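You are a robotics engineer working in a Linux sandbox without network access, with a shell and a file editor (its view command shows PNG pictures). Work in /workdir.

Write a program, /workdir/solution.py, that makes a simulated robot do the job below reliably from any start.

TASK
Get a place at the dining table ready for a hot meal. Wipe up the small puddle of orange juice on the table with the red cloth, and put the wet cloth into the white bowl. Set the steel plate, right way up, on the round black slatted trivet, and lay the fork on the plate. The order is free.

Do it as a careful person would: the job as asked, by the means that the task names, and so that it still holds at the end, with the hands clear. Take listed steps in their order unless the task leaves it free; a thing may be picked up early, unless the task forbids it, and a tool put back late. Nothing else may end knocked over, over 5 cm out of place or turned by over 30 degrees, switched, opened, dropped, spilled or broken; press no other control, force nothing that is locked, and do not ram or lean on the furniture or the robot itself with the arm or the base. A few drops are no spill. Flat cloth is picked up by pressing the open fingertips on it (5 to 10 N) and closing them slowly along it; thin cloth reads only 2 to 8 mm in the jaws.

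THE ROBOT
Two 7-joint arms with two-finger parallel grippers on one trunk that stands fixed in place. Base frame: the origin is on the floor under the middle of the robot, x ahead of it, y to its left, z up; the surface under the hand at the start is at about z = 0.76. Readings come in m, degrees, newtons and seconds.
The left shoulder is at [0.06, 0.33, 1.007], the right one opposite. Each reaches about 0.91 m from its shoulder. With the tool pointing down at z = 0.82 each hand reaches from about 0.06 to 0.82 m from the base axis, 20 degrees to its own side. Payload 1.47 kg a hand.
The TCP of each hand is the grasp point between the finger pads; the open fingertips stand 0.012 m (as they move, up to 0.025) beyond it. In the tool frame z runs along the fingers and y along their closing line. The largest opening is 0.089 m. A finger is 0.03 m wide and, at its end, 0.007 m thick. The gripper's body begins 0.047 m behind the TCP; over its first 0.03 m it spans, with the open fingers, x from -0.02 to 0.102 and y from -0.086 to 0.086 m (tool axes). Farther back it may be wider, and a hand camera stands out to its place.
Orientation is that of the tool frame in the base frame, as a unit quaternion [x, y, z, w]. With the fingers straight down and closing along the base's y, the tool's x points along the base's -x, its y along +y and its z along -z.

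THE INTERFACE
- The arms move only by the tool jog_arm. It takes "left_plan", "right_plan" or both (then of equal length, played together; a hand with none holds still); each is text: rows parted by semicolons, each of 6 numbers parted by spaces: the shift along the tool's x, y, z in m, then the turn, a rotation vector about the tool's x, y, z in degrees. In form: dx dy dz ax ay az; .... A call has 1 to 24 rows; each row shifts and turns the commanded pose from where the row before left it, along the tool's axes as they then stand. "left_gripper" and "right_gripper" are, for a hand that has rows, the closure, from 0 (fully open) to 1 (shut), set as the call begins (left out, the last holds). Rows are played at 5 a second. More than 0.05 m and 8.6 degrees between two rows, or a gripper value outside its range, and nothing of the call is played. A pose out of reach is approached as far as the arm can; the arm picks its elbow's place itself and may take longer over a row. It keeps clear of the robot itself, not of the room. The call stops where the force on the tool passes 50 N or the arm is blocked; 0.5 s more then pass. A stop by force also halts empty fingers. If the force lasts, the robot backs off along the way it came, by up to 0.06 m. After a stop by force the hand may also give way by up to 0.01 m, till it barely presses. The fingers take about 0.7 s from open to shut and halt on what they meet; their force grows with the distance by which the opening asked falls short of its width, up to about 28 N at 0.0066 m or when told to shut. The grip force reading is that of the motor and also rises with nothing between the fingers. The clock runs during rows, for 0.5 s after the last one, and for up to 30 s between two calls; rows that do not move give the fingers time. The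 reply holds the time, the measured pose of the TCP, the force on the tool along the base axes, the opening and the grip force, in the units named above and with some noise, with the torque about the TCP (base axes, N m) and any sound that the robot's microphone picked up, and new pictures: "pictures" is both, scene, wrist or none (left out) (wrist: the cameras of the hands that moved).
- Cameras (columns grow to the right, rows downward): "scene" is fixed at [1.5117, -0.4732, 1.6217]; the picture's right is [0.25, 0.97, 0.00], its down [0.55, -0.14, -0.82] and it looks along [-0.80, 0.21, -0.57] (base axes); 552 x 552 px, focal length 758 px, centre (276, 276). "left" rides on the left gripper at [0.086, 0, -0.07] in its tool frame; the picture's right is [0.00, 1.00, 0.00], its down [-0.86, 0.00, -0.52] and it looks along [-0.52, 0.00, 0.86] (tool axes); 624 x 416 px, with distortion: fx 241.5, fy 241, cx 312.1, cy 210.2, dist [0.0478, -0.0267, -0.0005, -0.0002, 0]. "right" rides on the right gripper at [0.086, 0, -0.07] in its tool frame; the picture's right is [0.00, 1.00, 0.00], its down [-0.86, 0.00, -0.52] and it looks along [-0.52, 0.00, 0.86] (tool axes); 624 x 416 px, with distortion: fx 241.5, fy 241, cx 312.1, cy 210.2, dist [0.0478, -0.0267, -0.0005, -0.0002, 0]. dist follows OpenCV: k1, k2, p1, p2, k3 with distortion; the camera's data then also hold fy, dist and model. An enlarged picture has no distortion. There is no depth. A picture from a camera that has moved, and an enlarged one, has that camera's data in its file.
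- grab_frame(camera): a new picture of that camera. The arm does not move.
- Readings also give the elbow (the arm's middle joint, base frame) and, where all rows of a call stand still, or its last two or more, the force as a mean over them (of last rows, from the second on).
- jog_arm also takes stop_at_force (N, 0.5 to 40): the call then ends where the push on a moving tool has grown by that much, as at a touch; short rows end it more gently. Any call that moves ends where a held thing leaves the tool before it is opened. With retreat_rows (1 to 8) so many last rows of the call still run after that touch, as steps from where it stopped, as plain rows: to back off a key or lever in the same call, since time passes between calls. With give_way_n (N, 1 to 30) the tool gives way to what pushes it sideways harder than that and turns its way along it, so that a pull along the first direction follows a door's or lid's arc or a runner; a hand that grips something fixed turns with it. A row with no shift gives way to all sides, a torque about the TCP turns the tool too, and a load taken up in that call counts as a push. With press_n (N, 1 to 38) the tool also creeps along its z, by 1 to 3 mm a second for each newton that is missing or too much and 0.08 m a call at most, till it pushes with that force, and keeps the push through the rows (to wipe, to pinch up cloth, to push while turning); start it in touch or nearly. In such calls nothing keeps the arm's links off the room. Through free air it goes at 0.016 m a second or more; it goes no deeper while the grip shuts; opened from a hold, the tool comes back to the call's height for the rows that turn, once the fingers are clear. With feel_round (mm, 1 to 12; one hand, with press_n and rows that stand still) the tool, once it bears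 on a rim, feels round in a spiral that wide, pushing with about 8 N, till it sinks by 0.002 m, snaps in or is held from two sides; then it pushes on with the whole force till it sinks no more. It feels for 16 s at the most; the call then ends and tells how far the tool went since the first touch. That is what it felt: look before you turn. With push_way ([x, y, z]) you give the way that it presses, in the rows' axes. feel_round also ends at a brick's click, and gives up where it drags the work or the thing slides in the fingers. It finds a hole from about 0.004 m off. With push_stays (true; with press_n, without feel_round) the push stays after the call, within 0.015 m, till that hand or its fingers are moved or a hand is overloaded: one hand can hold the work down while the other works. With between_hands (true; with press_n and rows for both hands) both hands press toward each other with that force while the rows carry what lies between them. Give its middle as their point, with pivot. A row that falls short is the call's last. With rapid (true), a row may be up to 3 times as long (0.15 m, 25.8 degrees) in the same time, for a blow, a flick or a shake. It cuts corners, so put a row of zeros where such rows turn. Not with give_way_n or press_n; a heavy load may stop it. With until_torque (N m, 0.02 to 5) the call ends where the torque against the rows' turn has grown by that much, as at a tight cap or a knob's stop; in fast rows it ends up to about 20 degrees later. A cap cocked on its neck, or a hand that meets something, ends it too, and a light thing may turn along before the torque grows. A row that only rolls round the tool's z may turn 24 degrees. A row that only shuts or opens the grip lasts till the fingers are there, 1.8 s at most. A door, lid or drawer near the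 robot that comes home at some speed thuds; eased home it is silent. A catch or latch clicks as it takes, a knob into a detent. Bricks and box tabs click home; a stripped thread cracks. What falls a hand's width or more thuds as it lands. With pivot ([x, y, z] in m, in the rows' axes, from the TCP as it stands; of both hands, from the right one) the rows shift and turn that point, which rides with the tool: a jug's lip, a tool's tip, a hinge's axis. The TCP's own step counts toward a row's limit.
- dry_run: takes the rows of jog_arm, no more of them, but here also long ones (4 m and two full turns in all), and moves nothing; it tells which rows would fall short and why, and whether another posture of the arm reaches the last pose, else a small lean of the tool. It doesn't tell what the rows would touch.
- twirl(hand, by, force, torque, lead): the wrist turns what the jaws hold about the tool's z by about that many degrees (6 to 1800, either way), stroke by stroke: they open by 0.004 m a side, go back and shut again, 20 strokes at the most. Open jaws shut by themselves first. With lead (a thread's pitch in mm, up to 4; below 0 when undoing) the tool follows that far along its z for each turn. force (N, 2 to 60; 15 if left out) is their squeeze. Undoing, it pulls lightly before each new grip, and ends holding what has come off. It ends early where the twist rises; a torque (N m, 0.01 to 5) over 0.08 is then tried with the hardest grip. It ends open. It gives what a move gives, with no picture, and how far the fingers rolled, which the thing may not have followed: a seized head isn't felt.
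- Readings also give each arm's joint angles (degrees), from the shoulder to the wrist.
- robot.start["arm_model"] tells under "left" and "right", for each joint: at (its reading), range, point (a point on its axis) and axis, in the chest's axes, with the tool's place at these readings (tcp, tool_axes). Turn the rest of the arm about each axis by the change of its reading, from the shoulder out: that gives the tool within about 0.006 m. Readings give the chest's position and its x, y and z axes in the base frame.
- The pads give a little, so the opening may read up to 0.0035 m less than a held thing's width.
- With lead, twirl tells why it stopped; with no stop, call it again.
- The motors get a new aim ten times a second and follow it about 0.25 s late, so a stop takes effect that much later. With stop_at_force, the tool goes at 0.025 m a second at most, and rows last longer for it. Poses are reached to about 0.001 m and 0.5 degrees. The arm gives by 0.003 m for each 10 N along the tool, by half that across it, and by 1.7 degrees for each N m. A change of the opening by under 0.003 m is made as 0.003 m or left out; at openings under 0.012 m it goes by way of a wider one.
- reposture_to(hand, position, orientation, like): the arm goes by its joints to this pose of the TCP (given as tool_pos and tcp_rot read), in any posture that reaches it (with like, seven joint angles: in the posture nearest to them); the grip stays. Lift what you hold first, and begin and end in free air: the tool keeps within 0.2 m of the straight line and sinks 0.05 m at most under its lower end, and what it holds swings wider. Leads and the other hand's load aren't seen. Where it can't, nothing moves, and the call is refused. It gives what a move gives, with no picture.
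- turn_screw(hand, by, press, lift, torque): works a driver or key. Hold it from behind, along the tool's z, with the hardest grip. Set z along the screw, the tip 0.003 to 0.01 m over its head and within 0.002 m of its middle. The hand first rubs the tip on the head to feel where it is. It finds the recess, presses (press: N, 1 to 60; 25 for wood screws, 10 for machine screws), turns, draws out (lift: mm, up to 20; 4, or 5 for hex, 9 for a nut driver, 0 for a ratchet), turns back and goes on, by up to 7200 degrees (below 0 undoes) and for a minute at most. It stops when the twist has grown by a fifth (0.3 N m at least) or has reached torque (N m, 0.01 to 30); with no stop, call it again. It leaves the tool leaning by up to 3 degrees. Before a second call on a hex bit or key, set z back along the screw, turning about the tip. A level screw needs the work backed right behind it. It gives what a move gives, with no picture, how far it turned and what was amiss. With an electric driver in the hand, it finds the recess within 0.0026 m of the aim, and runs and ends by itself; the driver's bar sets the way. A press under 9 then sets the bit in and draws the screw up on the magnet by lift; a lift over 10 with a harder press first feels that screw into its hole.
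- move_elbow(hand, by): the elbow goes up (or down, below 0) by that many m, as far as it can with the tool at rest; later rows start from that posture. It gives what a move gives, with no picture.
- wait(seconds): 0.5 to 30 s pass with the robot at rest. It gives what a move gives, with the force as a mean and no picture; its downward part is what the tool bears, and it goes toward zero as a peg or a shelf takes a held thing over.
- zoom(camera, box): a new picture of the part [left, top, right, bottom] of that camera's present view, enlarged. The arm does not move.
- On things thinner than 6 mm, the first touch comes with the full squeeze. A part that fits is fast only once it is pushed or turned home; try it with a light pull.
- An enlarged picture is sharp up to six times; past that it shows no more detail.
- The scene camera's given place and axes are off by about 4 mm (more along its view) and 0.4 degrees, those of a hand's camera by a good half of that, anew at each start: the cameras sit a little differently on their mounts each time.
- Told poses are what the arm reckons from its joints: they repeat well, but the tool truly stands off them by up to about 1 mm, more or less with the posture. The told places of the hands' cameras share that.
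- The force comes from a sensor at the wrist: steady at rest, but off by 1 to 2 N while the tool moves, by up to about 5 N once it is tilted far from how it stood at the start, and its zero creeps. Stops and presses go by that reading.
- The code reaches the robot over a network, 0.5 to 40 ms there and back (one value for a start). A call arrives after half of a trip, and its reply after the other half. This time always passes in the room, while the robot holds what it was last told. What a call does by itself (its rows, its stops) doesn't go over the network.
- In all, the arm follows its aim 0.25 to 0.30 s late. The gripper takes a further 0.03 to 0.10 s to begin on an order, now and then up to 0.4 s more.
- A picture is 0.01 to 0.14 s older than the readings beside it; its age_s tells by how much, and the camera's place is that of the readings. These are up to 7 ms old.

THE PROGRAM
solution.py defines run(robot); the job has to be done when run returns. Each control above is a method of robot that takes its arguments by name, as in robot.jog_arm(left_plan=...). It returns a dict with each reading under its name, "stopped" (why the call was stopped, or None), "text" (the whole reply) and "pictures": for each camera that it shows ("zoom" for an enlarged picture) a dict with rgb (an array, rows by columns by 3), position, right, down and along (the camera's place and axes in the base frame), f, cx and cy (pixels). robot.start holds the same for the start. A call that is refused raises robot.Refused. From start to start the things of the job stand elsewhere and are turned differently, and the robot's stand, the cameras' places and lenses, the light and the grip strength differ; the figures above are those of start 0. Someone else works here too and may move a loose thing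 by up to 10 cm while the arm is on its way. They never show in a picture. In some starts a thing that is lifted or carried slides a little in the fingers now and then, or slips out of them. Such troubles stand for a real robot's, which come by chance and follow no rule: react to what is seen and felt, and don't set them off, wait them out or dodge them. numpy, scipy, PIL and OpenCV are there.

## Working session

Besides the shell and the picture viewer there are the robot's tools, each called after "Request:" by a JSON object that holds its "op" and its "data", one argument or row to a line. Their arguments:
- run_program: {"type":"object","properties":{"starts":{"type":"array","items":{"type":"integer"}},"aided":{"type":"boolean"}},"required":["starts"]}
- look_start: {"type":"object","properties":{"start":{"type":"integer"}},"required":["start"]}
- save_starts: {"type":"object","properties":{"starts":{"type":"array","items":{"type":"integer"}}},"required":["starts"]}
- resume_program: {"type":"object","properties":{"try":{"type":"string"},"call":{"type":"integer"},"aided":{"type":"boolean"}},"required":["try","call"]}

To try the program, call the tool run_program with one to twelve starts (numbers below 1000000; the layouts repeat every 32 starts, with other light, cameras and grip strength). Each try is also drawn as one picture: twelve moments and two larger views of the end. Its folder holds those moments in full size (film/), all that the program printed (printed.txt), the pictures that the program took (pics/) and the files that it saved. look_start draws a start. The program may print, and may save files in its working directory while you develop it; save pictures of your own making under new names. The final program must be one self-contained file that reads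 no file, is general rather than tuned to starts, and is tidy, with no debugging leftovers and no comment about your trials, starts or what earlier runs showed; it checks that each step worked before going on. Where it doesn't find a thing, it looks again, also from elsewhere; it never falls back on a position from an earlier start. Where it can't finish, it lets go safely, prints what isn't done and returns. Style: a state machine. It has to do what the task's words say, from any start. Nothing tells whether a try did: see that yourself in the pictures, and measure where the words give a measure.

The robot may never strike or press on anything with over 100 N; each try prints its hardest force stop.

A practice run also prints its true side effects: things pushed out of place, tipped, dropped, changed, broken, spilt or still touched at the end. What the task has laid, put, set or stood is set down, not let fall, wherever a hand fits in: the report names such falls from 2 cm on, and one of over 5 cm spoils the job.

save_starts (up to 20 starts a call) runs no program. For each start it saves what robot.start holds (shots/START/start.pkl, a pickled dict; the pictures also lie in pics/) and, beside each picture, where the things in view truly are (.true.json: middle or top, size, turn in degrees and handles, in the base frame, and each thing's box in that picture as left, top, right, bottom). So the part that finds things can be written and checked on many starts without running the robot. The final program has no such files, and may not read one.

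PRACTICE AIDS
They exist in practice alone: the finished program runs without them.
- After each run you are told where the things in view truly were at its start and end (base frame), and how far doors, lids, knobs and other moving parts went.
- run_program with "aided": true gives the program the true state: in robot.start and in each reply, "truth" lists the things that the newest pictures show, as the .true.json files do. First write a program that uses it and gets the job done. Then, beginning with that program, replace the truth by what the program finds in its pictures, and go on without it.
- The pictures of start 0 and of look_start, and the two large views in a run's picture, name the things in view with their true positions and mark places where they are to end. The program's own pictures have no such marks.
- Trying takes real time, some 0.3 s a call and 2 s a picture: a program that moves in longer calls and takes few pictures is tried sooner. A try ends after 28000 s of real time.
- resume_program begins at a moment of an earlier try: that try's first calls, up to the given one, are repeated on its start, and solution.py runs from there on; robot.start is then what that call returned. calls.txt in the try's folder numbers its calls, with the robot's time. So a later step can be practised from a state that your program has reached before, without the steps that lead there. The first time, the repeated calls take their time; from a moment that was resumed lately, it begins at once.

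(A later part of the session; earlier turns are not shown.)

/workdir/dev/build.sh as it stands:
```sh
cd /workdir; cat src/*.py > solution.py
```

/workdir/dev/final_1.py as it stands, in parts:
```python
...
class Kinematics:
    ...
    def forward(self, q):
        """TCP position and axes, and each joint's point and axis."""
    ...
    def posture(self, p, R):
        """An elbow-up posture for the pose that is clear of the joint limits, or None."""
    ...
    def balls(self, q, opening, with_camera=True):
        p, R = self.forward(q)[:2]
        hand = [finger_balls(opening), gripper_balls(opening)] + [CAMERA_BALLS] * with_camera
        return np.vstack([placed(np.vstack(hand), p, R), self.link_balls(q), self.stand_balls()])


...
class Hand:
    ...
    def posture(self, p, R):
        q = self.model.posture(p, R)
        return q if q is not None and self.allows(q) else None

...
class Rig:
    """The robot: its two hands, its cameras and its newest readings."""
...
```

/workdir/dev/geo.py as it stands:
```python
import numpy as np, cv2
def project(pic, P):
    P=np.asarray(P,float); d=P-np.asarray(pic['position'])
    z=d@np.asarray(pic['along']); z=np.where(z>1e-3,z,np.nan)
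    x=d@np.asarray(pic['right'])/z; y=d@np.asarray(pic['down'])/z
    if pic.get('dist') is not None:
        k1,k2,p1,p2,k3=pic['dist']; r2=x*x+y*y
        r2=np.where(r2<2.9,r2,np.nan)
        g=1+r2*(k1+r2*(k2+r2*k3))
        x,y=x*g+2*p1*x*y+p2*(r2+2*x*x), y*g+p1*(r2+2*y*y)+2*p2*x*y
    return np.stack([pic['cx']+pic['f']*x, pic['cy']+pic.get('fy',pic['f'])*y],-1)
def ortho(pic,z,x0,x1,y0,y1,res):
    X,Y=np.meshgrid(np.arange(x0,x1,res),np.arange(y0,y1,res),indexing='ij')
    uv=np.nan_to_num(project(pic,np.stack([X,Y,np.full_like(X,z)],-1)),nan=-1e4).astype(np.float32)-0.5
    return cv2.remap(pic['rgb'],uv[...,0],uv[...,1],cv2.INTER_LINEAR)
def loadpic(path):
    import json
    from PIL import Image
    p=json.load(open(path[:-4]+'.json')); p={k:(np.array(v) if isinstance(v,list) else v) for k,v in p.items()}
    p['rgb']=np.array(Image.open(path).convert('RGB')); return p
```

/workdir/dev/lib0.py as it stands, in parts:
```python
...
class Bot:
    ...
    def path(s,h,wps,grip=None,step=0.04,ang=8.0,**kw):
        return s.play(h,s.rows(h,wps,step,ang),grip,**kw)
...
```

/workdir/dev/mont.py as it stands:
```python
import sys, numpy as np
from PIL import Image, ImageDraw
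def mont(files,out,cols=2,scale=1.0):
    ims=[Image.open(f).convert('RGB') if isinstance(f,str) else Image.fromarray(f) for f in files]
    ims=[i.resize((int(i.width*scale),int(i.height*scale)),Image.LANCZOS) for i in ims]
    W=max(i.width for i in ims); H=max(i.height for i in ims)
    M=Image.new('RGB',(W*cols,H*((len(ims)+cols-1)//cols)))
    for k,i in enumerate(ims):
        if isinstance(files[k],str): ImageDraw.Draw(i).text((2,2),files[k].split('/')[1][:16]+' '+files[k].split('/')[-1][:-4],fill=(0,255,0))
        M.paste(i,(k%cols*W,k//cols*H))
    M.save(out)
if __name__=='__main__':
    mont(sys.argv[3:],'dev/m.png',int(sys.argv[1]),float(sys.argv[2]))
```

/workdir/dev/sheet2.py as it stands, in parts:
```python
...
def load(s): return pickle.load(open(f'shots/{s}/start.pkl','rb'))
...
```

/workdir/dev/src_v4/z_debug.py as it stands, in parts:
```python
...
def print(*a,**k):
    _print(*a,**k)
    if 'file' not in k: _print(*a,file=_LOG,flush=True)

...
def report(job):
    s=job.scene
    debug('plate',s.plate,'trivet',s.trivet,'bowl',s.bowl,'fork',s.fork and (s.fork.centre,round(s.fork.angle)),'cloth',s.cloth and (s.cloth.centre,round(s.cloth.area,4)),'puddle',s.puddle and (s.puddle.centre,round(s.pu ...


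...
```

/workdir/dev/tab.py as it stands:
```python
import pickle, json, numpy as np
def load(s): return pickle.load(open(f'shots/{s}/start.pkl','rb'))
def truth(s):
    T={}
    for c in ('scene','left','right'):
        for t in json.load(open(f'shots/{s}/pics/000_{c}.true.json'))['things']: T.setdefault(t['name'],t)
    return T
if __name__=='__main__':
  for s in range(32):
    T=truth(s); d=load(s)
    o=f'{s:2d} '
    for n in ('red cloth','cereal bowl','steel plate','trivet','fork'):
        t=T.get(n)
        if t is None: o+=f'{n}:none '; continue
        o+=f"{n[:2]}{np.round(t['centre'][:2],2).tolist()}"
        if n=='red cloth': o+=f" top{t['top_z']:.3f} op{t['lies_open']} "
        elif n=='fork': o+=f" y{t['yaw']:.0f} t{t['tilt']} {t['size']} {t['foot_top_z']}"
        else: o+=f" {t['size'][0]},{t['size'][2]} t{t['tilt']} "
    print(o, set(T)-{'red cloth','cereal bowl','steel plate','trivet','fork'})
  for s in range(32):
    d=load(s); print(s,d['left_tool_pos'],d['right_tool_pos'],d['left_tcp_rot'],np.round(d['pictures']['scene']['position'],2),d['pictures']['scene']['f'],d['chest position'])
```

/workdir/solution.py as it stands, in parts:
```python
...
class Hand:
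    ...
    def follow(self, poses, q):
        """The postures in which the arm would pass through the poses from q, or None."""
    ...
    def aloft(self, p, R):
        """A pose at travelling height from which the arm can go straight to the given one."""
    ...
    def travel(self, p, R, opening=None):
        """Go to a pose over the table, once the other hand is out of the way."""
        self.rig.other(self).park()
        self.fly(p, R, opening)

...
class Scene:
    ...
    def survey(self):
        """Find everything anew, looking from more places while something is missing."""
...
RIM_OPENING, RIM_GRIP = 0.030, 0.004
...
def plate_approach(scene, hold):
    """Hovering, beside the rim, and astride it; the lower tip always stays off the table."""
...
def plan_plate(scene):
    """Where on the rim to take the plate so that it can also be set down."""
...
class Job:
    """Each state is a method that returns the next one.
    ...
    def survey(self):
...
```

Request:
{"op": "run_program", "data": {
  "starts": [320,321,322,323,324,325,326,327,328,329,330,331]
}}

```text
start 320: the program ran to its end; ended at 165 s after 150 calls; force stops 0; side effects: none; picture: runs/027_start320/film.png
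truly, at the start (base frame, m): red cloth middle [0.677, -0.536, 0.773], its own corners [[0.733, -0.408, 0.763], [0.609, -0.495, 0.766], [0.572, -0.561, 0.783], [0.79, -0.505, 0.781]], 51% lying open; cereal bowl middle [0.396, -0.452, 0.794], turned -135.0 degrees; steel plate middle [0.356, -0.151, 0.774], turned -43.0 degrees; trivet middle [0.523, 0.071, 0.769], turned -135.0 degrees; fork middle [0.618, -0.15, 0.771], turned -118.0 degrees
truly, at the end (base frame, m): red cloth middle [0.398, -0.443, 0.803], its own corners [[0.37, -0.431, 0.773], [0.341, -0.441, 0.807], [0.368, -0.416, 0.792], [0.407, -0.401, 0.791]], 17% lying open; cereal bowl middle [0.396, -0.452, 0.794], turned -135.0 degrees; steel plate middle [0.525, 0.07, 0.792], turned -106.0 degrees; fork middle [0.534, 0.087, 0.801], turned -117.0 degrees
   0.0 s  survey
   9.9 s  take_plate
  27.4 s  set_plate
  39.5 s  survey
  44.7 s  take_fork
          the fork is not in the grip (0.0000 m)
  62.6 s  let_go
  65.5 s  survey
  70.1 s  take_fork
  90.4 s  lay_fork
  99.0 s  survey
 106.1 s  take_cloth
 125.4 s  wipe
 142.4 s  stow_cloth
 151.9 s  survey
 161.4 s  finish
The place is ready.

start 321: the program ran to its end; ended at 135 s after 123 calls; force stops 0; side effects: none; picture: runs/027_start321/film.png
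truly, at the start (base frame, m): red cloth middle [0.908, -0.151, 0.773], its own corners [[0.857, -0.02, 0.763], [0.831, -0.169, 0.766], [0.851, -0.243, 0.783], [0.966, -0.049, 0.781]], 51% lying open; cereal bowl middle [0.65, -0.29, 0.794], turned -90.0 degrees; steel plate middle [0.405, -0.147, 0.774], turned 126.0 degrees; trivet middle [0.37, 0.17, 0.769], turned -90.0 degrees; fork middle [0.653, 0.099, 0.771], turned 170.0 degrees
truly, at the end (base frame, m): red cloth middle [0.645, -0.3, 0.805], its own corners [[0.631, -0.246, 0.785], [0.592, -0.279, 0.822], [0.59, -0.364, 0.843], [0.637, -0.281, 0.776]], 20% lying open; cereal bowl middle [0.65, -0.29, 0.794], turned -90.0 degrees; steel plate middle [0.369, 0.172, 0.792], turned 128.0 degrees; trivet middle [0.37, 0.17, 0.769], turned -90.0 degrees; fork middle [0.387, 0.173, 0.801], turned -174.0 degrees
   0.0 s  survey
   7.7 s  take_plate
  24.3 s  set_plate
  37.0 s  survey
  42.1 s  take_fork
  60.9 s  lay_fork
  68.9 s  survey
  74.8 s  take_cloth
  94.8 s  wipe
 112.0 s  stow_cloth
 121.8 s  survey
 131.5 s  finish
The place is ready.

start 322: the program ran to its end; ended at 149 s after 123 calls; force stops 0; side effects: none; picture: runs/027_start322/film.png
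truly, at the start (base frame, m): red cloth middle [0.908, -0.151, 0.773], its own corners [[0.857, -0.02, 0.763], [0.831, -0.169, 0.766], [0.851, -0.243, 0.783], [0.966, -0.049, 0.781]], 51% lying open; cereal bowl middle [0.65, -0.29, 0.794], turned -90.0 degrees; steel plate middle [0.426, -0.07, 0.774], turned 174.0 degrees; trivet middle [0.37, 0.17, 0.769], turned -90.0 degrees; fork middle [0.766, 0.142, 0.771], turned -125.0 degrees
truly, at the end (base frame, m): red cloth middle [0.653, -0.297, 0.803], its own corners [[0.596, -0.271, 0.823], [0.592, -0.288, 0.8], [0.606, -0.293, 0.789], [0.652, -0.286, 0.771]], 18% lying open; cereal bowl middle [0.651, -0.292, 0.794], turned -91.0 degrees; steel plate middle [0.375, 0.168, 0.792], turned -171.0 degrees; trivet middle [0.37, 0.17, 0.769], turned -90.0 degrees; fork middle [0.373, 0.175, 0.805], turned -81.0 degrees
   0.0 s  survey
   7.5 s  take_plate
  26.0 s  set_plate
  36.4 s  survey
  42.9 s  take_fork
  70.6 s  lay_fork
  79.8 s  survey
  84.9 s  take_cloth
 107.0 s  wipe
 124.2 s  stow_cloth
 133.7 s  survey
 144.4 s  finish
The place is ready.

start 323: the program ran to its end; ended at 143 s after 125 calls; force stops 0; side effects: none; picture: runs/027_start323/film.png
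truly, at the start (base frame, m): red cloth middle [0.908, -0.151, 0.773], its own corners [[0.857, -0.02, 0.763], [0.831, -0.169, 0.766], [0.851, -0.243, 0.783], [0.966, -0.049, 0.781]], 51% lying open; cereal bowl middle [0.65, -0.29, 0.794], turned -90.0 degrees; steel plate middle [0.405, -0.161, 0.774], turned 110.0 degrees; trivet middle [0.37, 0.17, 0.769], turned -90.0 degrees; fork middle [0.67, 0.15, 0.771], turned -90.0 degrees
truly, at the end (base frame, m): red cloth middle [0.653, -0.293, 0.803], its own corners [[0.596, -0.284, 0.826], [0.589, -0.297, 0.811], [0.622, -0.293, 0.787], [0.656, -0.29, 0.772]], 18% lying open; cereal bowl middle [0.65, -0.29, 0.794], turned -90.0 degrees; steel plate middle [0.374, 0.17, 0.792], turned 110.0 degrees; trivet middle [0.37, 0.17, 0.769], turned -90.0 degrees; fork middle [0.377, 0.191, 0.801], turned -89.0 degrees
   0.0 s  survey
   7.5 s  take_plate
  24.6 s  set_plate
  37.5 s  survey
  44.0 s  take_fork
  65.7 s  lay_fork
  74.2 s  survey
  78.9 s  take_cloth
 101.7 s  wipe
 118.9 s  stow_cloth
 128.8 s  survey
 139.0 s  finish
The place is ready.

start 324: the program ran to its end; ended at 132 s after 122 calls; force stops 0; side effects: none; picture: runs/027_start324/film.png
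truly, at the start (base frame, m): red cloth middle [0.908, -0.151, 0.773], its own corners [[0.857, -0.02, 0.763], [0.831, -0.169, 0.766], [0.851, -0.242, 0.783], [0.966, -0.049, 0.781]], 51% lying open; cereal bowl middle [0.65, -0.29, 0.794], turned -90.0 degrees; steel plate middle [0.388, -0.158, 0.774], turned -5.0 degrees; trivet middle [0.37, 0.17, 0.769], turned -90.0 degrees; fork middle [0.594, 0.058, 0.771], turned 178.0 degrees
truly, at the end (base frame, m): red cloth middle [0.649, -0.292, 0.8], its own corners [[0.65, -0.24, 0.793], [0.591, -0.273, 0.821], [0.633, -0.374, 0.839], [0.654, -0.284, 0.776]], 20% lying open; cereal bowl middle [0.65, -0.29, 0.794], turned -90.0 degrees; steel plate middle [0.369, 0.17, 0.792], turned -5.0 degrees; trivet middle [0.37, 0.17, 0.769], turned -90.0 degrees; fork middle [0.387, 0.172, 0.801], turned 178.0 degrees
   0.0 s  survey
   7.1 s  take_plate
  23.7 s  set_plate
  38.1 s  survey
  43.0 s  take_fork
  60.9 s  lay_fork
  69.0 s  survey
  74.0 s  take_cloth
  92.3 s  wipe
 109.1 s  stow_cloth
 118.7 s  survey
 128.0 s  finish
The place is ready.

start 325: the program ran to its end; ended at 234 s after 199 calls; force stops 0; side effects: none; picture: runs/027_start325/film.png
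truly, at the start (base frame, m): red cloth middle [0.677, -0.536, 0.773], its own corners [[0.733, -0.408, 0.763], [0.609, -0.495, 0.766], [0.572, -0.561, 0.783], [0.79, -0.505, 0.781]], 51% lying open; cereal bowl middle [0.396, -0.452, 0.794], turned -135.0 degrees; steel plate middle [0.347, -0.12, 0.774], turned -135.0 degrees; trivet middle [0.523, 0.071, 0.769], turned -135.0 degrees; fork middle [0.526, -0.16, 0.771], turned -139.0 degrees
truly, at the end (base frame, m): red cloth middle [0.395, -0.44, 0.806], its own corners [[0.363, -0.427, 0.78], [0.343, -0.434, 0.818], [0.356, -0.424, 0.786], [0.402, -0.404, 0.791]], 18% lying open; cereal bowl middle [0.396, -0.452, 0.794], turned -135.0 degrees; steel plate middle [0.346, -0.12, 0.774], turned -135.0 degrees; trivet middle [0.523, 0.071, 0.769], turned -135.0 degrees; fork middle [0.347, -0.124, 0.789], turned -140.0 degrees
   0.0 s  survey
   9.1 s  take_plate
          the left arm fell short of its aim
  20.1 s  let_go
  22.3 s  survey
  27.3 s  take_plate
          the left arm fell short of its aim
  36.2 s  let_go
  39.1 s  survey
  45.4 s  take_plate
          the left arm fell short of its aim
  54.1 s  let_go
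  56.2 s  survey
  61.2 s  take_plate
          the left arm fell short of its aim
  69.6 s  let_go
  71.8 s  survey
  77.3 s  take_plate
          the left arm fell short of its aim
  85.9 s  let_go
  88.0 s  survey
  93.4 s  take_plate
          the left arm fell short of its aim
 102.4 s  let_go
 104.5 s  survey
 110.1 s  take_plate
          the left arm fell short of its aim
 119.0 s  let_go
 121.1 s  survey
 126.6 s  take_plate
          the left arm fell short of its aim
 135.4 s  let_go
 137.6 s  survey
 143.1 s  take_fork
 160.9 s  lay_fork
 169.3 s  survey
 173.9 s  take_cloth
 193.3 s  wipe
 210.5 s  stow_cloth
 220.1 s  survey
 230.2 s  finish
Not done: the plate is not on the trivet.

start 326: the program ran to its end; ended at 149 s after 123 calls; force stops 0; side effects: none; picture: runs/027_start326/film.png
truly, at the start (base frame, m): red cloth middle [0.908, -0.201, 0.773], its own corners [[0.857, -0.07, 0.763], [0.831, -0.219, 0.766], [0.851, -0.293, 0.783], [0.966, -0.099, 0.781]], 51% lying open; cereal bowl middle [0.65, -0.34, 0.794], turned -90.0 degrees; steel plate middle [0.414, -0.243, 0.774], turned 172.0 degrees; trivet middle [0.37, 0.12, 0.769], turned -90.0 degrees; fork middle [0.619, 0.047, 0.771], turned -171.0 degrees
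truly, at the end (base frame, m): red cloth middle [0.646, -0.339, 0.801], its own corners [[0.647, -0.292, 0.787], [0.589, -0.334, 0.822], [0.605, -0.355, 0.797], [0.644, -0.333, 0.776]], 18% lying open; cereal bowl middle [0.651, -0.339, 0.794], turned -89.0 degrees; steel plate middle [0.373, 0.12, 0.792], turned -137.0 degrees; trivet middle [0.37, 0.12, 0.769], turned -90.0 degrees; fork middle [0.393, 0.122, 0.801], turned -170.0 degrees
   0.0 s  survey
   7.3 s  take_plate
  30.6 s  set_plate
  44.3 s  survey
  52.8 s  take_fork
  73.4 s  lay_fork
  81.9 s  survey
  88.3 s  take_cloth
 107.3 s  wipe
 124.2 s  stow_cloth
 134.2 s  survey
 144.7 s  finish
The place is ready.

start 327: the program ran to its end; ended at 137 s after 123 calls; force stops 0; side effects: none; picture: runs/027_start327/film.png
truly, at the start (base frame, m): red cloth middle [0.908, -0.101, 0.773], its own corners [[0.857, 0.03, 0.763], [0.831, -0.119, 0.766], [0.851, -0.193, 0.783], [0.966, 0.001, 0.781]], 51% lying open; cereal bowl middle [0.65, -0.24, 0.794], turned -90.0 degrees; steel plate middle [0.413, -0.126, 0.774], turned -132.0 degrees; trivet middle [0.37, 0.22, 0.769], turned -90.0 degrees; fork middle [0.572, 0.168, 0.771], turned -13.0 degrees
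truly, at the end (base frame, m): red cloth middle [0.649, -0.244, 0.801], its own corners [[0.614, -0.187, 0.818], [0.599, -0.22, 0.814], [0.604, -0.254, 0.804], [0.643, -0.222, 0.778]], 19% lying open; cereal bowl middle [0.65, -0.24, 0.794], turned -90.0 degrees; steel plate middle [0.375, 0.218, 0.792], turned -132.0 degrees; trivet middle [0.37, 0.22, 0.769], turned -90.0 degrees; fork middle [0.369, 0.219, 0.805], turned -13.0 degrees
   0.0 s  survey
   7.1 s  take_plate
  24.1 s  set_plate
  38.5 s  survey
  44.5 s  take_fork
  61.5 s  lay_fork
  70.1 s  survey
  74.9 s  take_cloth
  95.9 s  wipe
 113.0 s  stow_cloth
 122.9 s  survey
 132.8 s  finish
The place is ready.

start 328: the program ran to its end; ended at 164 s after 151 calls; force stops 0; side effects: none; picture: runs/027_start328/film.png
truly, at the start (base frame, m): red cloth middle [0.908, -0.151, 0.773], its own corners [[0.857, -0.02, 0.763], [0.831, -0.169, 0.766], [0.851, -0.243, 0.783], [0.966, -0.049, 0.781]], 51% lying open; cereal bowl middle [0.65, -0.29, 0.794], turned -90.0 degrees; steel plate middle [0.384, -0.139, 0.774], turned -9.0 degrees; trivet middle [0.37, 0.17, 0.769], turned -90.0 degrees; fork middle [0.67, 0.15, 0.771], turned -90.0 degrees
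truly, at the end (base frame, m): red cloth middle [0.647, -0.292, 0.802], its own corners [[0.612, -0.247, 0.797], [0.594, -0.309, 0.799], [0.623, -0.292, 0.776], [0.627, -0.239, 0.795]], 19% lying open; cereal bowl middle [0.65, -0.29, 0.794], turned -90.0 degrees; steel plate middle [0.375, 0.174, 0.792], turned -8.0 degrees; trivet middle [0.37, 0.17, 0.769], turned -90.0 degrees; fork middle [0.373, 0.183, 0.805], turned -91.0 degrees
   0.0 s  survey
   7.4 s  take_plate
  24.4 s  set_plate
  36.8 s  survey
  41.1 s  take_fork
          the left arm was stopped in row 8 (left hand): the held thing left the tool; the commanded pose is now the measured one
  64.4 s  let_go
  67.3 s  survey
  71.5 s  take_fork
  91.8 s  lay_fork
 100.2 s  survey
 104.1 s  take_cloth
 123.0 s  wipe
 140.3 s  stow_cloth
 150.0 s  survey
 160.2 s  finish
The place is ready.

start 329: the program ran to its end; ended at 166 s after 145 calls; force stops 0; side effects: none; picture: runs/027_start329/film.png
truly, at the start (base frame, m): red cloth middle [0.908, -0.151, 0.773], its own corners [[0.857, -0.02, 0.763], [0.831, -0.169, 0.766], [0.851, -0.243, 0.783], [0.966, -0.049, 0.781]], 51% lying open; cereal bowl middle [0.65, -0.29, 0.794], turned -90.0 degrees; steel plate middle [0.404, -0.174, 0.774], turned -13.0 degrees; trivet middle [0.37, 0.17, 0.769], turned -90.0 degrees; fork middle [0.764, 0.106, 0.771], turned -24.0 degrees
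truly, at the end (base frame, m): red cloth middle [0.659, -0.286, 0.803], its own corners [[0.624, -0.247, 0.789], [0.602, -0.316, 0.795], [0.632, -0.301, 0.776], [0.651, -0.274, 0.771]], 18% lying open; cereal bowl middle [0.65, -0.29, 0.794], turned -90.0 degrees; steel plate middle [0.368, 0.183, 0.792], turned -13.0 degrees; trivet middle [0.37, 0.17, 0.769], turned -90.0 degrees; fork middle [0.347, 0.18, 0.801], turned 8.0 degrees
   0.0 s  survey
   7.5 s  take_plate
  23.8 s  set_plate
  37.2 s  survey
  42.2 s  take_fork
          the fork is not in the grip (0.0000 m)
  59.6 s  let_go
  62.5 s  survey
  67.8 s  take_fork
  86.4 s  lay_fork
  94.8 s  survey
 100.6 s  take_cloth
 123.0 s  wipe
 140.9 s  stow_cloth
 151.2 s  survey
 161.4 s  finish
The place is ready.

start 330: the program ran to its end; ended at 151 s after 125 calls; force stops 0; side effects: none; picture: runs/027_start330/film.png
truly, at the start (base frame, m): red cloth middle [0.908, -0.101, 0.773], its own corners [[0.857, 0.03, 0.763], [0.831, -0.119, 0.766], [0.851, -0.193, 0.783], [0.966, 0.001, 0.781]], 51% lying open; cereal bowl middle [0.65, -0.24, 0.794], turned -90.0 degrees; steel plate middle [0.431, -0.149, 0.774], turned 36.0 degrees; trivet middle [0.37, 0.22, 0.769], turned -90.0 degrees; fork middle [0.57, 0.152, 0.771], turned -165.0 degrees
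truly, at the end (base frame, m): red cloth middle [0.644, -0.242, 0.803], its own corners [[0.624, -0.189, 0.797], [0.593, -0.229, 0.814], [0.617, -0.288, 0.866], [0.649, -0.221, 0.776]], 18% lying open; cereal bowl middle [0.65, -0.24, 0.794], turned -90.0 degrees; steel plate middle [0.371, 0.223, 0.792], turned 36.0 degrees; trivet middle [0.37, 0.22, 0.769], turned -90.0 degrees; fork middle [0.389, 0.228, 0.801], turned -165.0 degrees
   0.0 s  survey
   6.8 s  take_plate
  27.6 s  set_plate
  42.4 s  survey
  51.1 s  take_fork
  73.5 s  lay_fork
  82.1 s  survey
  87.4 s  take_cloth
 108.4 s  wipe
 125.9 s  stow_cloth
 136.2 s  survey
 147.0 s  finish
The place is ready.

start 331: the program ran to its end; ended at 139 s after 122 calls; force stops 0; side effects: none; picture: runs/027_start331/film.png
truly, at the start (base frame, m): red cloth middle [0.908, -0.101, 0.773], its own corners [[0.857, 0.03, 0.763], [0.831, -0.119, 0.766], [0.851, -0.192, 0.783], [0.966, 0.001, 0.781]], 51% lying open; cereal bowl middle [0.65, -0.24, 0.794], turned -90.0 degrees; steel plate middle [0.393, -0.115, 0.774], turned 81.0 degrees; trivet middle [0.37, 0.22, 0.769], turned -90.0 degrees; fork middle [0.59, 0.141, 0.771], turned -172.0 degrees
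truly, at the end (base frame, m): red cloth middle [0.648, -0.243, 0.803], its own corners [[0.651, -0.19, 0.792], [0.589, -0.222, 0.819], [0.645, -0.29, 0.813], [0.651, -0.223, 0.776]], 18% lying open; cereal bowl middle [0.65, -0.24, 0.794], turned -90.0 degrees; steel plate middle [0.373, 0.228, 0.792], turned 83.0 degrees; trivet middle [0.37, 0.22, 0.769], turned -90.0 degrees; fork middle [0.38, 0.229, 0.805], turned -173.0 degrees
   0.0 s  survey
   6.7 s  take_plate
  23.5 s  set_plate
  37.7 s  survey
  43.9 s  take_fork
  62.4 s  lay_fork
  70.8 s  survey
  76.5 s  take_cloth
  96.8 s  wipe
 114.0 s  stow_cloth
 123.7 s  survey
 134.2 s  finish
The place is ready.
```

```bash
cd /workdir && ls runs/027_start325 && sed -n 1,30p runs/027_start325/calls.txt | cut -c1-700
```

```text
calls.txt
film
film.png
pics
printed.txt
solution.py
1 5.1 s reposture_to
2 5.8 s jog_arm
3 7.8 s reposture_to
4 9.1 s jog_arm
5 9.2 s grab_frame
6 9.2 s grab_frame
7 9.2 s grab_frame
8 11.1 s zoom
9 18.4 s reposture_to
10 20.1 s jog_arm
11 21.5 s jog_arm
12 22.3 s jog_arm
13 23.4 s jog_arm
14 26.5 s reposture_to
15 27.3 s jog_arm
16 27.3 s grab_frame
17 27.4 s grab_frame
18 27.4 s grab_frame
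19 27.4 s zoom
20 27.5 s zoom
21 27.5 s zoom
22 28.4 s zoom
23 35.2 s reposture_to
24 36.2 s jog_arm
25 37.5 s jog_arm
26 39.1 s jog_arm
27 41.1 s jog_arm
28 44.0 s reposture_to
29 45.4 s jog_arm
30 45.4 s grab_frame
```

View /workdir/runs/027_start325/film.png

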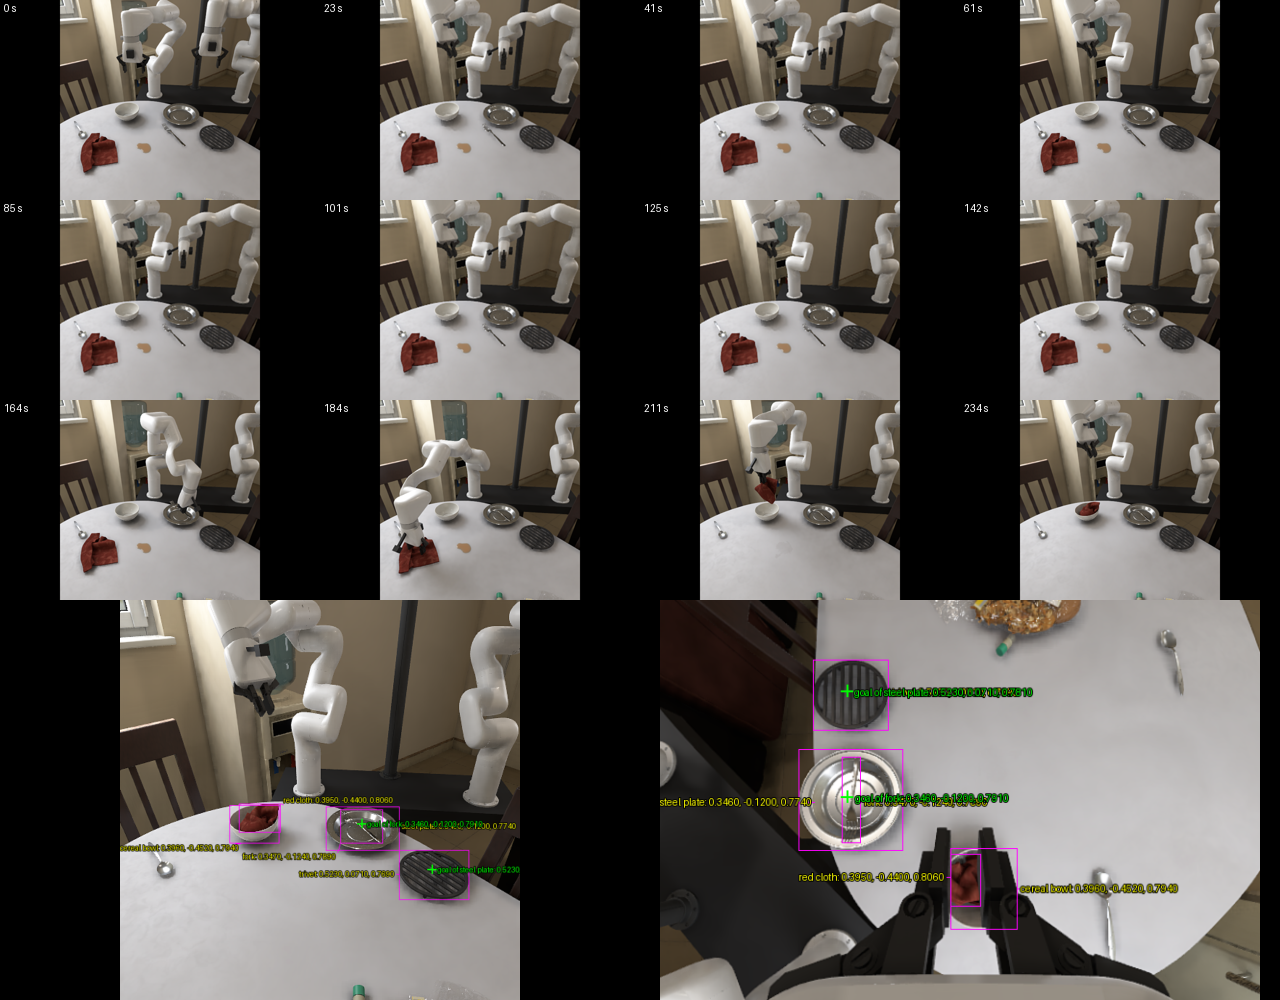

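```bash
cd /workdir && sh dev/build.sh && cat >> solution.py <<'EOF'

def run(robot):
    job=Job(robot)
    rig=job.rig
    call=rig.call
    def logged(name,**a):
        r=call(name,**a)
        if name in('jog_arm','reposture_to','dry_run'):
            print(name,{k:(v if not isinstance(v,str) else v[:150]) for k,v in a.items()}); print('   ',r['text'][:600].replace('\n',' | '))
        return r
    rig.call=logged
    job.scene.survey(); report(job)
    hold=plan_plate(job.scene); hand=hold.hand
    print(hand.side,hold[1:])
    pose=plate_approach(job.scene,hold)[0]
    high,q=hand.aloft(*pose)
    print(pose[0],high,np.degrees(q),[np.degrees(x).round() for x in hand.follow([pose],q)])
    try: hand.travel(*pose,opening=RIM_OPENING)
    except StepFailed as e: print(e)
    print(hand.pose[0],np.degrees(hand.joints))
    rows=hand.rows([pose],0.035)
    rig.call('dry_run',**{hand.side+'_plan':"; ".join(" ".join(f"{v:.5f}" for v in row) for row in rows)})
EOF
```

```text
(no output)
```

Request:
{"op": "resume_program", "data": {
  "try": "027_start325",
  "call": 4
}}

```text
start 325: the program ran to its end; ended at 19 s after 7 calls; force stops 0; side effects: none; picture: runs/028_start325/film.png
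truly, at the start (base frame, m): red cloth middle [0.677, -0.536, 0.773], its own corners [[0.733, -0.408, 0.763], [0.609, -0.495, 0.766], [0.572, -0.561, 0.783], [0.79, -0.505, 0.781]], 51% lying open; cereal bowl middle [0.396, -0.452, 0.794], turned -135.0 degrees; steel plate middle [0.347, -0.12, 0.774], turned -135.0 degrees; trivet middle [0.523, 0.071, 0.769], turned -135.0 degrees; fork middle [0.526, -0.16, 0.771], turned -139.0 degrees
truly, at the end (base frame, m): red cloth middle [0.677, -0.536, 0.773], its own corners [[0.733, -0.408, 0.763], [0.609, -0.495, 0.766], [0.572, -0.561, 0.783], [0.79, -0.505, 0.781]], 51% lying open; cereal bowl middle [0.396, -0.452, 0.794], turned -135.0 degrees; steel plate middle [0.347, -0.12, 0.774], turned -135.0 degrees; trivet middle [0.523, 0.071, 0.769], turned -135.0 degrees; fork middle [0.526, -0.16, 0.771], turned -139.0 degrees
-56.,  76.,  28.]), array([100.,   3.,  -6., 123., -57.,  72.,  33.]), array([100.,   7.,  -6., 125., -59.,  69.,  37.]), array([100.,  12.,  -7., 126., -61.,  65.,  42.]), array([ 99.,  17.,  -7., 126., -63.,  62.,  47.])]
reposture_to {'hand': 'left', 'position': [0.2061226757651584, -0.12320429550621258, 1.06], 'orientation': [-0.6300367553350504, 0.6300367553350505, -0.3210197609601031, 0.32101976096010304], 'like': [100.75418772032326, -2.1752806142551364, -5.291625934843379, 116.80767374685678, -55.07103389700112, 79.99358666626345, 23.269562077929468]}
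    time: 17.6 | left_tool_pos: [0.2058, -0.1236, 1.0598] | left_tcp_rot: [-0.628, 0.631, -0.321, 0.323] | left_ft_force: [-0.1, -1.0, 0.5] | left_ft_torque: [0.1, 0.05, 0.12] | left_gripper_width: 0.0148 | left_finger_force: 0.1 | left_joint angles: [92.9, -2.0, 2.6, 116.8, -55.0, 79.9, 23.1] | left_elbow: [0.0559, 0.2878, 1.3019] | right_tool_pos: [0.43, -0.3801, 1.1896] | right_tcp_rot: [0.878, 0.336, 0.319, -0.124] | right_ft_force: [0.2, -0.3, 0.1] | right_ft_torque: [0.03, 0.02, 0.05] | right_gripper_width: 0.0144 | right_finger_force: 0.1 | right_joint angles: [-20.4, -33.9, -6.2, 122.6, 34.2, 76.9, -71.6] | right_elbow: 
jog_arm {'left_plan': '0.00009 0.02763 0.02001 -0.03017 0.00567 -0.04836; 0.00006 0.02762 0.02002 -0.03017 0.00567 -0.04836; 0.00004 0.02761 0.02003 -0.03017 0.00567 -0.0483', 'left_gripper': 0.6617812852311161}
    time: 18.6 | left_tool_pos: [0.2064, -0.1232, 1.0003] | left_tcp_rot: [0.631, -0.63, 0.321, -0.32] | left_ft_force: [0.5, -0.7, 0.5] | left_ft_torque: [0.09, 0.08, 0.1] | left_gripper_width: 0.0295 | left_finger_force: 0.1 | left_joint angles: [91.6, 1.4, 3.0, 121.8, -56.8, 74.5, 30.1] | left_elbow: [0.0559, 0.2709, 1.2991] | left hand out of reach, approached as far as the arm can: row 2 (row 2: the arm would meet the other arm; short by 0.009 m and 0.0 degrees) | right_tool_pos: [0.43, -0.3801, 1.1897] | right_tcp_rot: [0.878, 0.336, 0.319, -0.124] | right_ft_force: [0.0, -0.7, 0.0] | right_ft_torque: [0.08, 0.0, 0.0
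the left arm fell short of its aim
[ 0.206 -0.123  1.   ] [ 91.6   1.4   3.  121.8 -56.8  74.5  30.1]
dry_run {'left_plan': '-0.00005 0.02349 0.01706 0.02182 -0.00708 0.02179; -0.00004 0.02349 0.01706 0.02182 -0.00708 0.02179; -0.00003 0.02350 0.01705 0.02182 -0.00708 0.0217'}
    left hand would fall short: row 1, 2, 3, 4, 5 (row 1: the arm would meet the other arm; short by 0.029 m and 0.0 degrees; another posture of the arm reaches the last pose)
```

```bash
cd /workdir && cat runs/028_start325/log.txt | cut -c1-400 | head -20; cat dev/t5.py; cat > /tmp/a.py <<'EOF'
import pickle,numpy as np,sys
sys.path.insert(0,'/workdir/dev'); sys.path.insert(0,'/workdir')
import importlib.util
spec=importlib.util.spec_from_file_location('S','/workdir/dev/final_1.py'); S=importlib.util.module_from_spec(spec); spec.loader.exec_module(S)
start=pickle.load(open('/workdir/shots/5/start.pkl','rb'))
class R: pass
r=R(); r.start=start
rig=S.Rig(r)
L,Rr=rig.hands['left'],rig.hands['right']
ql=np.radians([91.6,1.4,3.0,121.8,-56.8,74.5,30.1]); qr=np.radians([-20.4,-33.9,-6.2,122.6,34.2,76.9,-71.6])
np.set_printoptions(precision=3,suppress=True)
for q in (ql,np.radians([99,17,-7,126,-63,62,47.])):
  a=L.model.balls(q,0.03)
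  for b in (Rr.model.balls(qr,0.015),Rr.parked_balls):
    d=np.linalg.norm(a[:,None,:3]-b[:,:3],axis=-1)-a[:,3:]-b[:,3]
    i,j=np.unravel_index(d.argmin(),d.shape); print(d.min(),i,a[i],j,b[j],len(a))
print(L.model.forward(ql)[2]); print(Rr.model.forward(qr)[2]); print(np.degrees(Rr.model.posture(*Rr.parked)))
print(L.model.forward(ql)[1])
EOF
python3 /tmp/a.py
```

```text
   . rough plate [ 0.351 -0.119  0.786] 0.6826
   . rough trivet [0.528 0.067 0.777] 0.5964
   . rough bowl [ 0.402 -0.455  0.827] 0.5296
   . fit right [ 0.526 -0.165  0.76 ] 220.7379 0.0000 0.7314 1
   . plate [ 0.349 -0.123  0.786] trivet [0.524 0.068 0.777] bowl [ 0.402 -0.452  0.827] fork (array([ 0.526, -0.165,  0.76 ]), 221) cloth (array([ 0.693, -0.518]), 0.0299) puddle (array([ 0.639, -0.299]), 0.00313) dry False in False
left (180, 1)
[ 0.206 -0.123  0.855] [ 0.206 -0.123  1.06 ] [100.754  -2.175  -5.292 116.808 -55.071  79.994  23.27 ] [array([100.,   0.,  -6., 120., -56.,  76.,  28.]), array([100.,   3.,  -6., 123., -57.,  72.,  33.]), array([100.,   7.,  -6., 125., -59.,  69.,  37.]), array([100.,  12.,  -7., 126., -61.,  65.,  42.]), array([ 99.,  17.,  -7., 126., -63.,  62.,  47.])]
reposture_to {'hand': 'left', 'position': [0.2061226757651584, -0.12320429550621258, 1.06], 'orientation': [-0.6300367553350504, 0.6300367553350505, -0.3210197609601031, 0.32101976096010304], 'like': [100.75418772032326, -2.1752806142551364, -5.291625934843379, 116.80767374685678, -55.07103389700112, 79.99358666626345, 23.269562077929468]}
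    time: 17.6 | left_tool_pos: [0.2058, -0.1236, 1.0598] | left_tcp_rot: [-0.628, 0.631, -0.321, 0.323] | left_ft_force: [-0.1, -1.0, 0.5] | left_ft_torque: [0.1, 0.05, 0.12] | left_gripper_width: 0.0148 | left_finger_force: 0.1 | left_joint angles: [92.9, -2.0, 2.6, 116.8, -55.0, 79.9, 23.1] | left_elbow: [0.0559, 0.2878, 1.3019] | right_tool_pos: [0.43, -0.3801, 1.1896] | right_tcp_rot: [0.878,
jog_arm {'left_plan': '0.00009 0.02763 0.02001 -0.03017 0.00567 -0.04836; 0.00006 0.02762 0.02002 -0.03017 0.00567 -0.04836; 0.00004 0.02761 0.02003 -0.03017 0.00567 -0.0483', 'left_gripper': 0.6617812852311161}
    time: 18.6 | left_tool_pos: [0.2064, -0.1232, 1.0003] | left_tcp_rot: [0.631, -0.63, 0.321, -0.32] | left_ft_force: [0.5, -0.7, 0.5] | left_ft_torque: [0.09, 0.08, 0.1] | left_gripper_width: 0.0295 | left_finger_force: 0.1 | left_joint angles: [91.6, 1.4, 3.0, 121.8, -56.8, 74.5, 30.1] | left_elbow: [0.0559, 0.2709, 1.2991] | left hand out of reach, approached as far as the arm can: row 2 (row
the left arm fell short of its aim
[ 0.206 -0.123  1.   ] [ 91.6   1.4   3.  121.8 -56.8  74.5  30.1]
dry_run {'left_plan': '-0.00005 0.02349 0.01706 0.02182 -0.00708 0.02179; -0.00004 0.02349 0.01706 0.02182 -0.00708 0.02179; -0.00003 0.02350 0.01705 0.02182 -0.00708 0.0217'}
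    left hand would fall short: row 1, 2, 3, 4, 5 (row 1: the arm would meet the other arm; short by 0.029 m and 0.0 degrees; another posture of the arm reaches the last pose)
from common import *
import sys
from multiprocessing import Pool
class FakeRobot:
    Refused=KeyError
    def __init__(s,d): s.start=d
def scene_of(s,jit=0,seed=0):
    d=load(s); T=truth(s); rig=Rig(FakeRobot(d)); sc=Scene(rig)
    V=list(start_views(d).values())
    sc.plate=at(T['steel plate']['centre'],TABLE+PLATE.height); sc.trivet=at(T['trivet']['centre'],TABLE+TRIVET.height); sc.bowl=at(T['cereal bowl']['centre'],TABLE+BOWL.height)
    sc.fork=Fork(at(T['fork']['centre'],TABLE),T['fork']['yaw'],0,0)
    g=Grid(*WORK_AREA,0.003); sc.cloth=max(filter(None,(find_cloth(v,g) for v in V)),key=lambda c:c[1]**2*c[0].area)[0]
    sc.spill=sc.puddle=find_puddle(V) or find_juice(V[0],Grid(*WORK_AREA,0.002),0.0005)[0]
    sc.map_table(V)
    return rig,sc
def setq(hand,p,R):
    q=hand.aloft(p,R)[1]; q=hand.follow([(p,R)],q)[-1]
    hand.rig.readings[hand.side+'_joint angles']=np.degrees(q)
def one(s):
    rig,sc=scene_of(s); o=f'{s:3d} '
    def tr(f):
        t0=time.time()
        try: r=f()
        except StepFailed as e: r='FAIL'
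        return f'{r} {time.time()-t0:.1f}s | '
    def a():
        h=plan_plate(sc); return h.hand.side[0],h.azimuth-360,h.side,round(float(plate_carry_height(sc)),3)
    o+=tr(a); sc.plate=at(sc.trivet,0.803)
    def b():
        h,hold=plan_fork(sc); return h.side[0],hold
    o+=tr(b); sc.fork=Fork(sc.plate,0,0,0); h=rig.hands['right']
    def c():
        p,R=plan_cloth(sc,h); hang=0.22
        setq(h,p+hang*UP-0.05*h.outward(p),R)
        w=plan_wipe(sc,h,hang); st=plan_stow(sc,h,hang)
        ln=lambda R:round(np.degrees(np.arccos(-R[2,2])))
        return ln(R),round(gap(p,sc.cloth.centre),3),ln(w[0][1]),round(bearing(w[2][0]-w[1][0])),ln(st[0][1])
    o+=tr(c)
    return o
if __name__=='__main__':
    with Pool(2) as P: print('\n'.join(P.map(one,range(32))))
0.05121168444172816 31 [ 0.145 -0.213  1.044  0.028] 52 [ 0.06  -0.33   1.007  0.07 ] 56
0.05121168444172816 31 [ 0.145 -0.213  1.044  0.028] 52 [ 0.06  -0.33   1.007  0.07 ] 56
0.049831450902328156 31 [ 0.149 -0.215  0.901  0.028] 53 [ 0.06  -0.33   0.927  0.07 ] 56
0.049831450902328156 31 [ 0.149 -0.215  0.901  0.028] 53 [ 0.06  -0.33   0.927  0.07 ] 56
[[ 0.06   0.33   1.007]
 [ 0.06   0.33   1.007]
 [ 0.06   0.323  1.3  ]
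 [ 0.055  0.271  1.299]
 [ 0.029 -0.057  1.176]
 [ 0.029 -0.057  1.176]
 [ 0.085 -0.123  1.088]]
[[ 0.06  -0.33   1.007]
 [ 0.06  -0.33   1.007]
 [-0.093 -0.273  1.25 ]
 [-0.055 -0.293  1.279]
 [ 0.251 -0.445  1.363]
 [ 0.251 -0.445  1.363]
 [ 0.359 -0.444  1.304]]
[-23.901 -33.778  -3.997 122.436  35.762  77.852 -73.033]
[[ 0.001 -0.589  0.808]
 [-1.    -0.001  0.001]
 [ 0.    -0.808 -0.589]]
```

```bash
cd /workdir && cat dev/common.py | head -60; python3 dev/t5.py > /tmp/t5_before.txt; cat /tmp/t5_before.txt | cut -c1-150
```

```text
import sys, glob, os, time; sys.path.insert(0,'/workdir/dev')
from tab import load, truth
from mont import mont
from geo import loadpic
for f in sorted(glob.glob('/workdir/src/[a-h]*.py')): exec(compile(open(f).read(),f,'exec'))
def debug(*a): pass
np.set_printoptions(precision=3,suppress=True,linewidth=200)
STARTS=sorted(int(s) for s in os.listdir('/workdir/shots'))
def start_views(d):
    K={h:Kinematics(d,h) for h in SIDES}; V={}
    for cam in ('scene','right','left'):
        B=[]
        for h in SIDES:
            p=np.array(d[h+'_tool_pos']); R=Rot.from_quat(d[h+'_tcp_rot']).as_matrix(); w=d[h+'_gripper_width']
            B+=[placed(finger_balls(w),p,R),placed(gripper_balls(w),p,R),K[h].stand_balls()]
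            if h!=cam: B+=[placed(CAMERA_BALLS,p,R),K[h].link_balls(np.radians(d[h+'_joint angles']))]
        V[cam]=View(d['pictures'][cam],cam,np.vstack(B))
    return V
def u8(rgb,seen=None):
    o=np.clip(rgb*190,0,255).astype(np.uint8)
    if seen is not None: o[~seen]=(o[~seen]*0.6+np.array([0,0,100])).astype(np.uint8)
    return o
def run_views(d):
    import pickle
    fs=[f for f in sorted(glob.glob(d+'/pics/*.png'),key=lambda f:int(os.path.basename(f).split('_')[0])) if not os.path.basename(f).startswith('000')]
    B=pickle.load(open(d+'/balls.pkl','rb')) if os.path.exists(d+'/balls.pkl') else [('right',np.zeros((0,4)))]*len(fs)
    return {int(os.path.basename(f).split('_')[0]):(lambda f=f,b=b:View(loadpic(f),*b)) for f,b in zip(fs,B)}
  0 ('r', -48, 1, 0.836) 0.9s | ('r', (-0.008, 0, 0, -1)) 0.1s | (0, 0.003, 10, -178, 0) 0.1s | 
  1 ('r', -84, 1, 0.836) 0.1s | ('l', (-0.008, 0, -7, -1)) 1.6s | (36, 0.042, 22, 160, 0) 0.3s | 
  2 ('r', -96, 1, 0.836) 0.3s | ('l', (-0.008, 24, 7, 1)) 2.2s | (36, 0.042, 22, 115, 0) 0.3s | 
  3 ('r', -84, 1, 0.836) 0.1s | ('l', (-0.008, 12, 0, 1)) 0.5s | (36, 0.041, 22, 160, 0) 0.2s | 
  4 ('r', -84, 1, 0.836) 0.1s | ('l', (-0.008, -12, 0, -1)) 1.3s | (36, 0.04, 22, 116, 0) 0.3s | 
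  5 ('r', -60, -1, 0.836) 2.6s | ('r', (-0.008, 0, 0, -1)) 0.2s | (0, 0.002, 10, -177, 0) 0.1s | 
  6 ('r', -84, 1, 0.836) 0.1s | ('l', (-0.008, 0, -7, 1)) 1.0s | (28, 0.04, 22, -158, 0) 0.2s | 
  7 ('r', -84, 1, 0.841) 0.1s | ('l', (-0.008, 12, 0, 1)) 0.5s | (36, 0.041, 22, 119, 0) 0.3s | 
  8 ('r', -84, 1, 0.836) 0.1s | ('l', (-0.008, 0, 0, 1)) 0.4s | (36, 0.039, 22, 115, 0) 0.3s | 
  9 ('r', -84, 1, 0.836) 0.1s | ('l', (-0.008, -24, 0, 1)) 1.3s | (36, 0.043, 22, 115, 0) 0.3s | 
 10 ('r', -72, -1, 0.841) 0.2s | ('l', (-0.008, -12, 0, -1)) 1.0s | (36, 0.041, 22, 119, 0) 0.3s | 
 11 ('r', -84, 1, 0.879) 0.1s | ('l', (-0.008, -12, 0, -1)) 1.3s | (36, 0.04, 22, 118, 0) 0.4s | 
 12 ('r', -84, 1, 0.836) 0.1s | ('l', (-0.008, -12, -7, 1)) 1.7s | (36, 0.039, 22, 115, 0) 0.3s | 
 13 ('r', -72, -1, 0.841) 0.3s | ('l', (-0.008, -12, 0, -1)) 1.3s | (36, 0.041, 22, 160, 0) 0.3s | 
 14 ('r', -84, 1, 0.879) 0.1s | ('l', (-0.008, 24, 0, -1)) 1.3s | (36, 0.04, 22, 162, 0) 0.3s | 
 15 ('r', -84, 1, 0.836) 0.1s | ('r', (-0.008, 0, 0, 1)) 0.2s | (36, 0.039, 22, 115, 0) 0.3s | 
 16 ('r', -24, -1, 0.836) 1.4s | ('r', (-0.008, 0, 0, -1)) 0.1s | (0, 0.001, 10, -178, 0) 0.1s | 
 17 ('r', -84, 1, 0.836) 0.1s | ('l', (-0.008, 24, -13, -1)) 3.5s | (36, 0.04, 22, 119, 0) 0.3s | 
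 18 ('r', -48, 1, 0.879) 1.5s | ('r', (-0.008, 0, 0, 1)) 0.0s | (0, 0.001, 10, -177, 0) 0.1s | 
 19 ('r', -84, 1, 0.836) 0.1s | ('l', (-0.008, 12, 0, -1)) 1.3s | (36, 0.039, 22, 116, 0) 0.4s | 
 20 ('r', -84, 1, 0.879) 0.1s | ('r', (-0.008, 0, 0, 1)) 0.0s | (28, 0.04, 22, 160, 0) 0.3s | 
 21 ('r', -36, 1, 0.836) 2.3s | ('r', (-0.008, 0, 0, 1)) 0.0s | (0, 0.001, 10, -178, 0) 0.1s | 
 22 ('r', -84, 1, 0.836) 0.1s | ('l', (-0.008, -12, 7, 1)) 0.8s | (36, 0.039, 22, 160, 0) 0.3s | 
 23 ('r', -84, 1, 0.836) 0.1s | ('r', (-0.008, 0, -7, -1)) 0.8s | (36, 0.039, 22, -158, 0) 0.2s | 
 24 ('r', -84, 1, 0.836) 0.1s | ('r', (-0.008, 0, 0, 1)) 0.0s | (36, 0.04, 22, 161, 0) 0.3s | 
 25 ('r', -84, 1, 0.836) 0.1s | ('l', (-0.008, 0, 7, 1)) 0.3s | (36, 0.043, 22, 161, 0) 0.3s | 
 26 ('r', -84, 1, 0.836) 0.1s | ('r', (-0.008, 0, 0, 1)) 0.0s | (36, 0.043, 22, 161, 0) 0.3s | 
 27 ('r', -72, -1, 0.836) 0.3s | ('l', (-0.008, -12, 0, 1)) 1.5s | (44, 0.015, 22, -159, 0) 0.2s | 
 28 ('r', -24, 1, 0.836) 0.7s | ('r', (-0.008, 0, 0, -1)) 0.1s | (0, 0.002, 10, -177, 0) 0.1s | 
 29 ('r', -84, 1, 0.836) 0.1s | ('l', (-0.008, 0, 7, 1)) 1.2s | (36, 0.04, 22, 115, 0) 0.3s | 
 30 ('r', -348, -1, 0.836) 1.7s | ('r', (-0.008, 0, 0, 1)) 0.0s | (0, 0.002, 10, -178, 0) 0.1s | 
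 31 ('r', -84, 1, 0.836) 0.1s | ('r', (-0.008, 34, -7, -1)) 2.5s | (28, 0.04, 22, -157, 0) 0.2s | 
```

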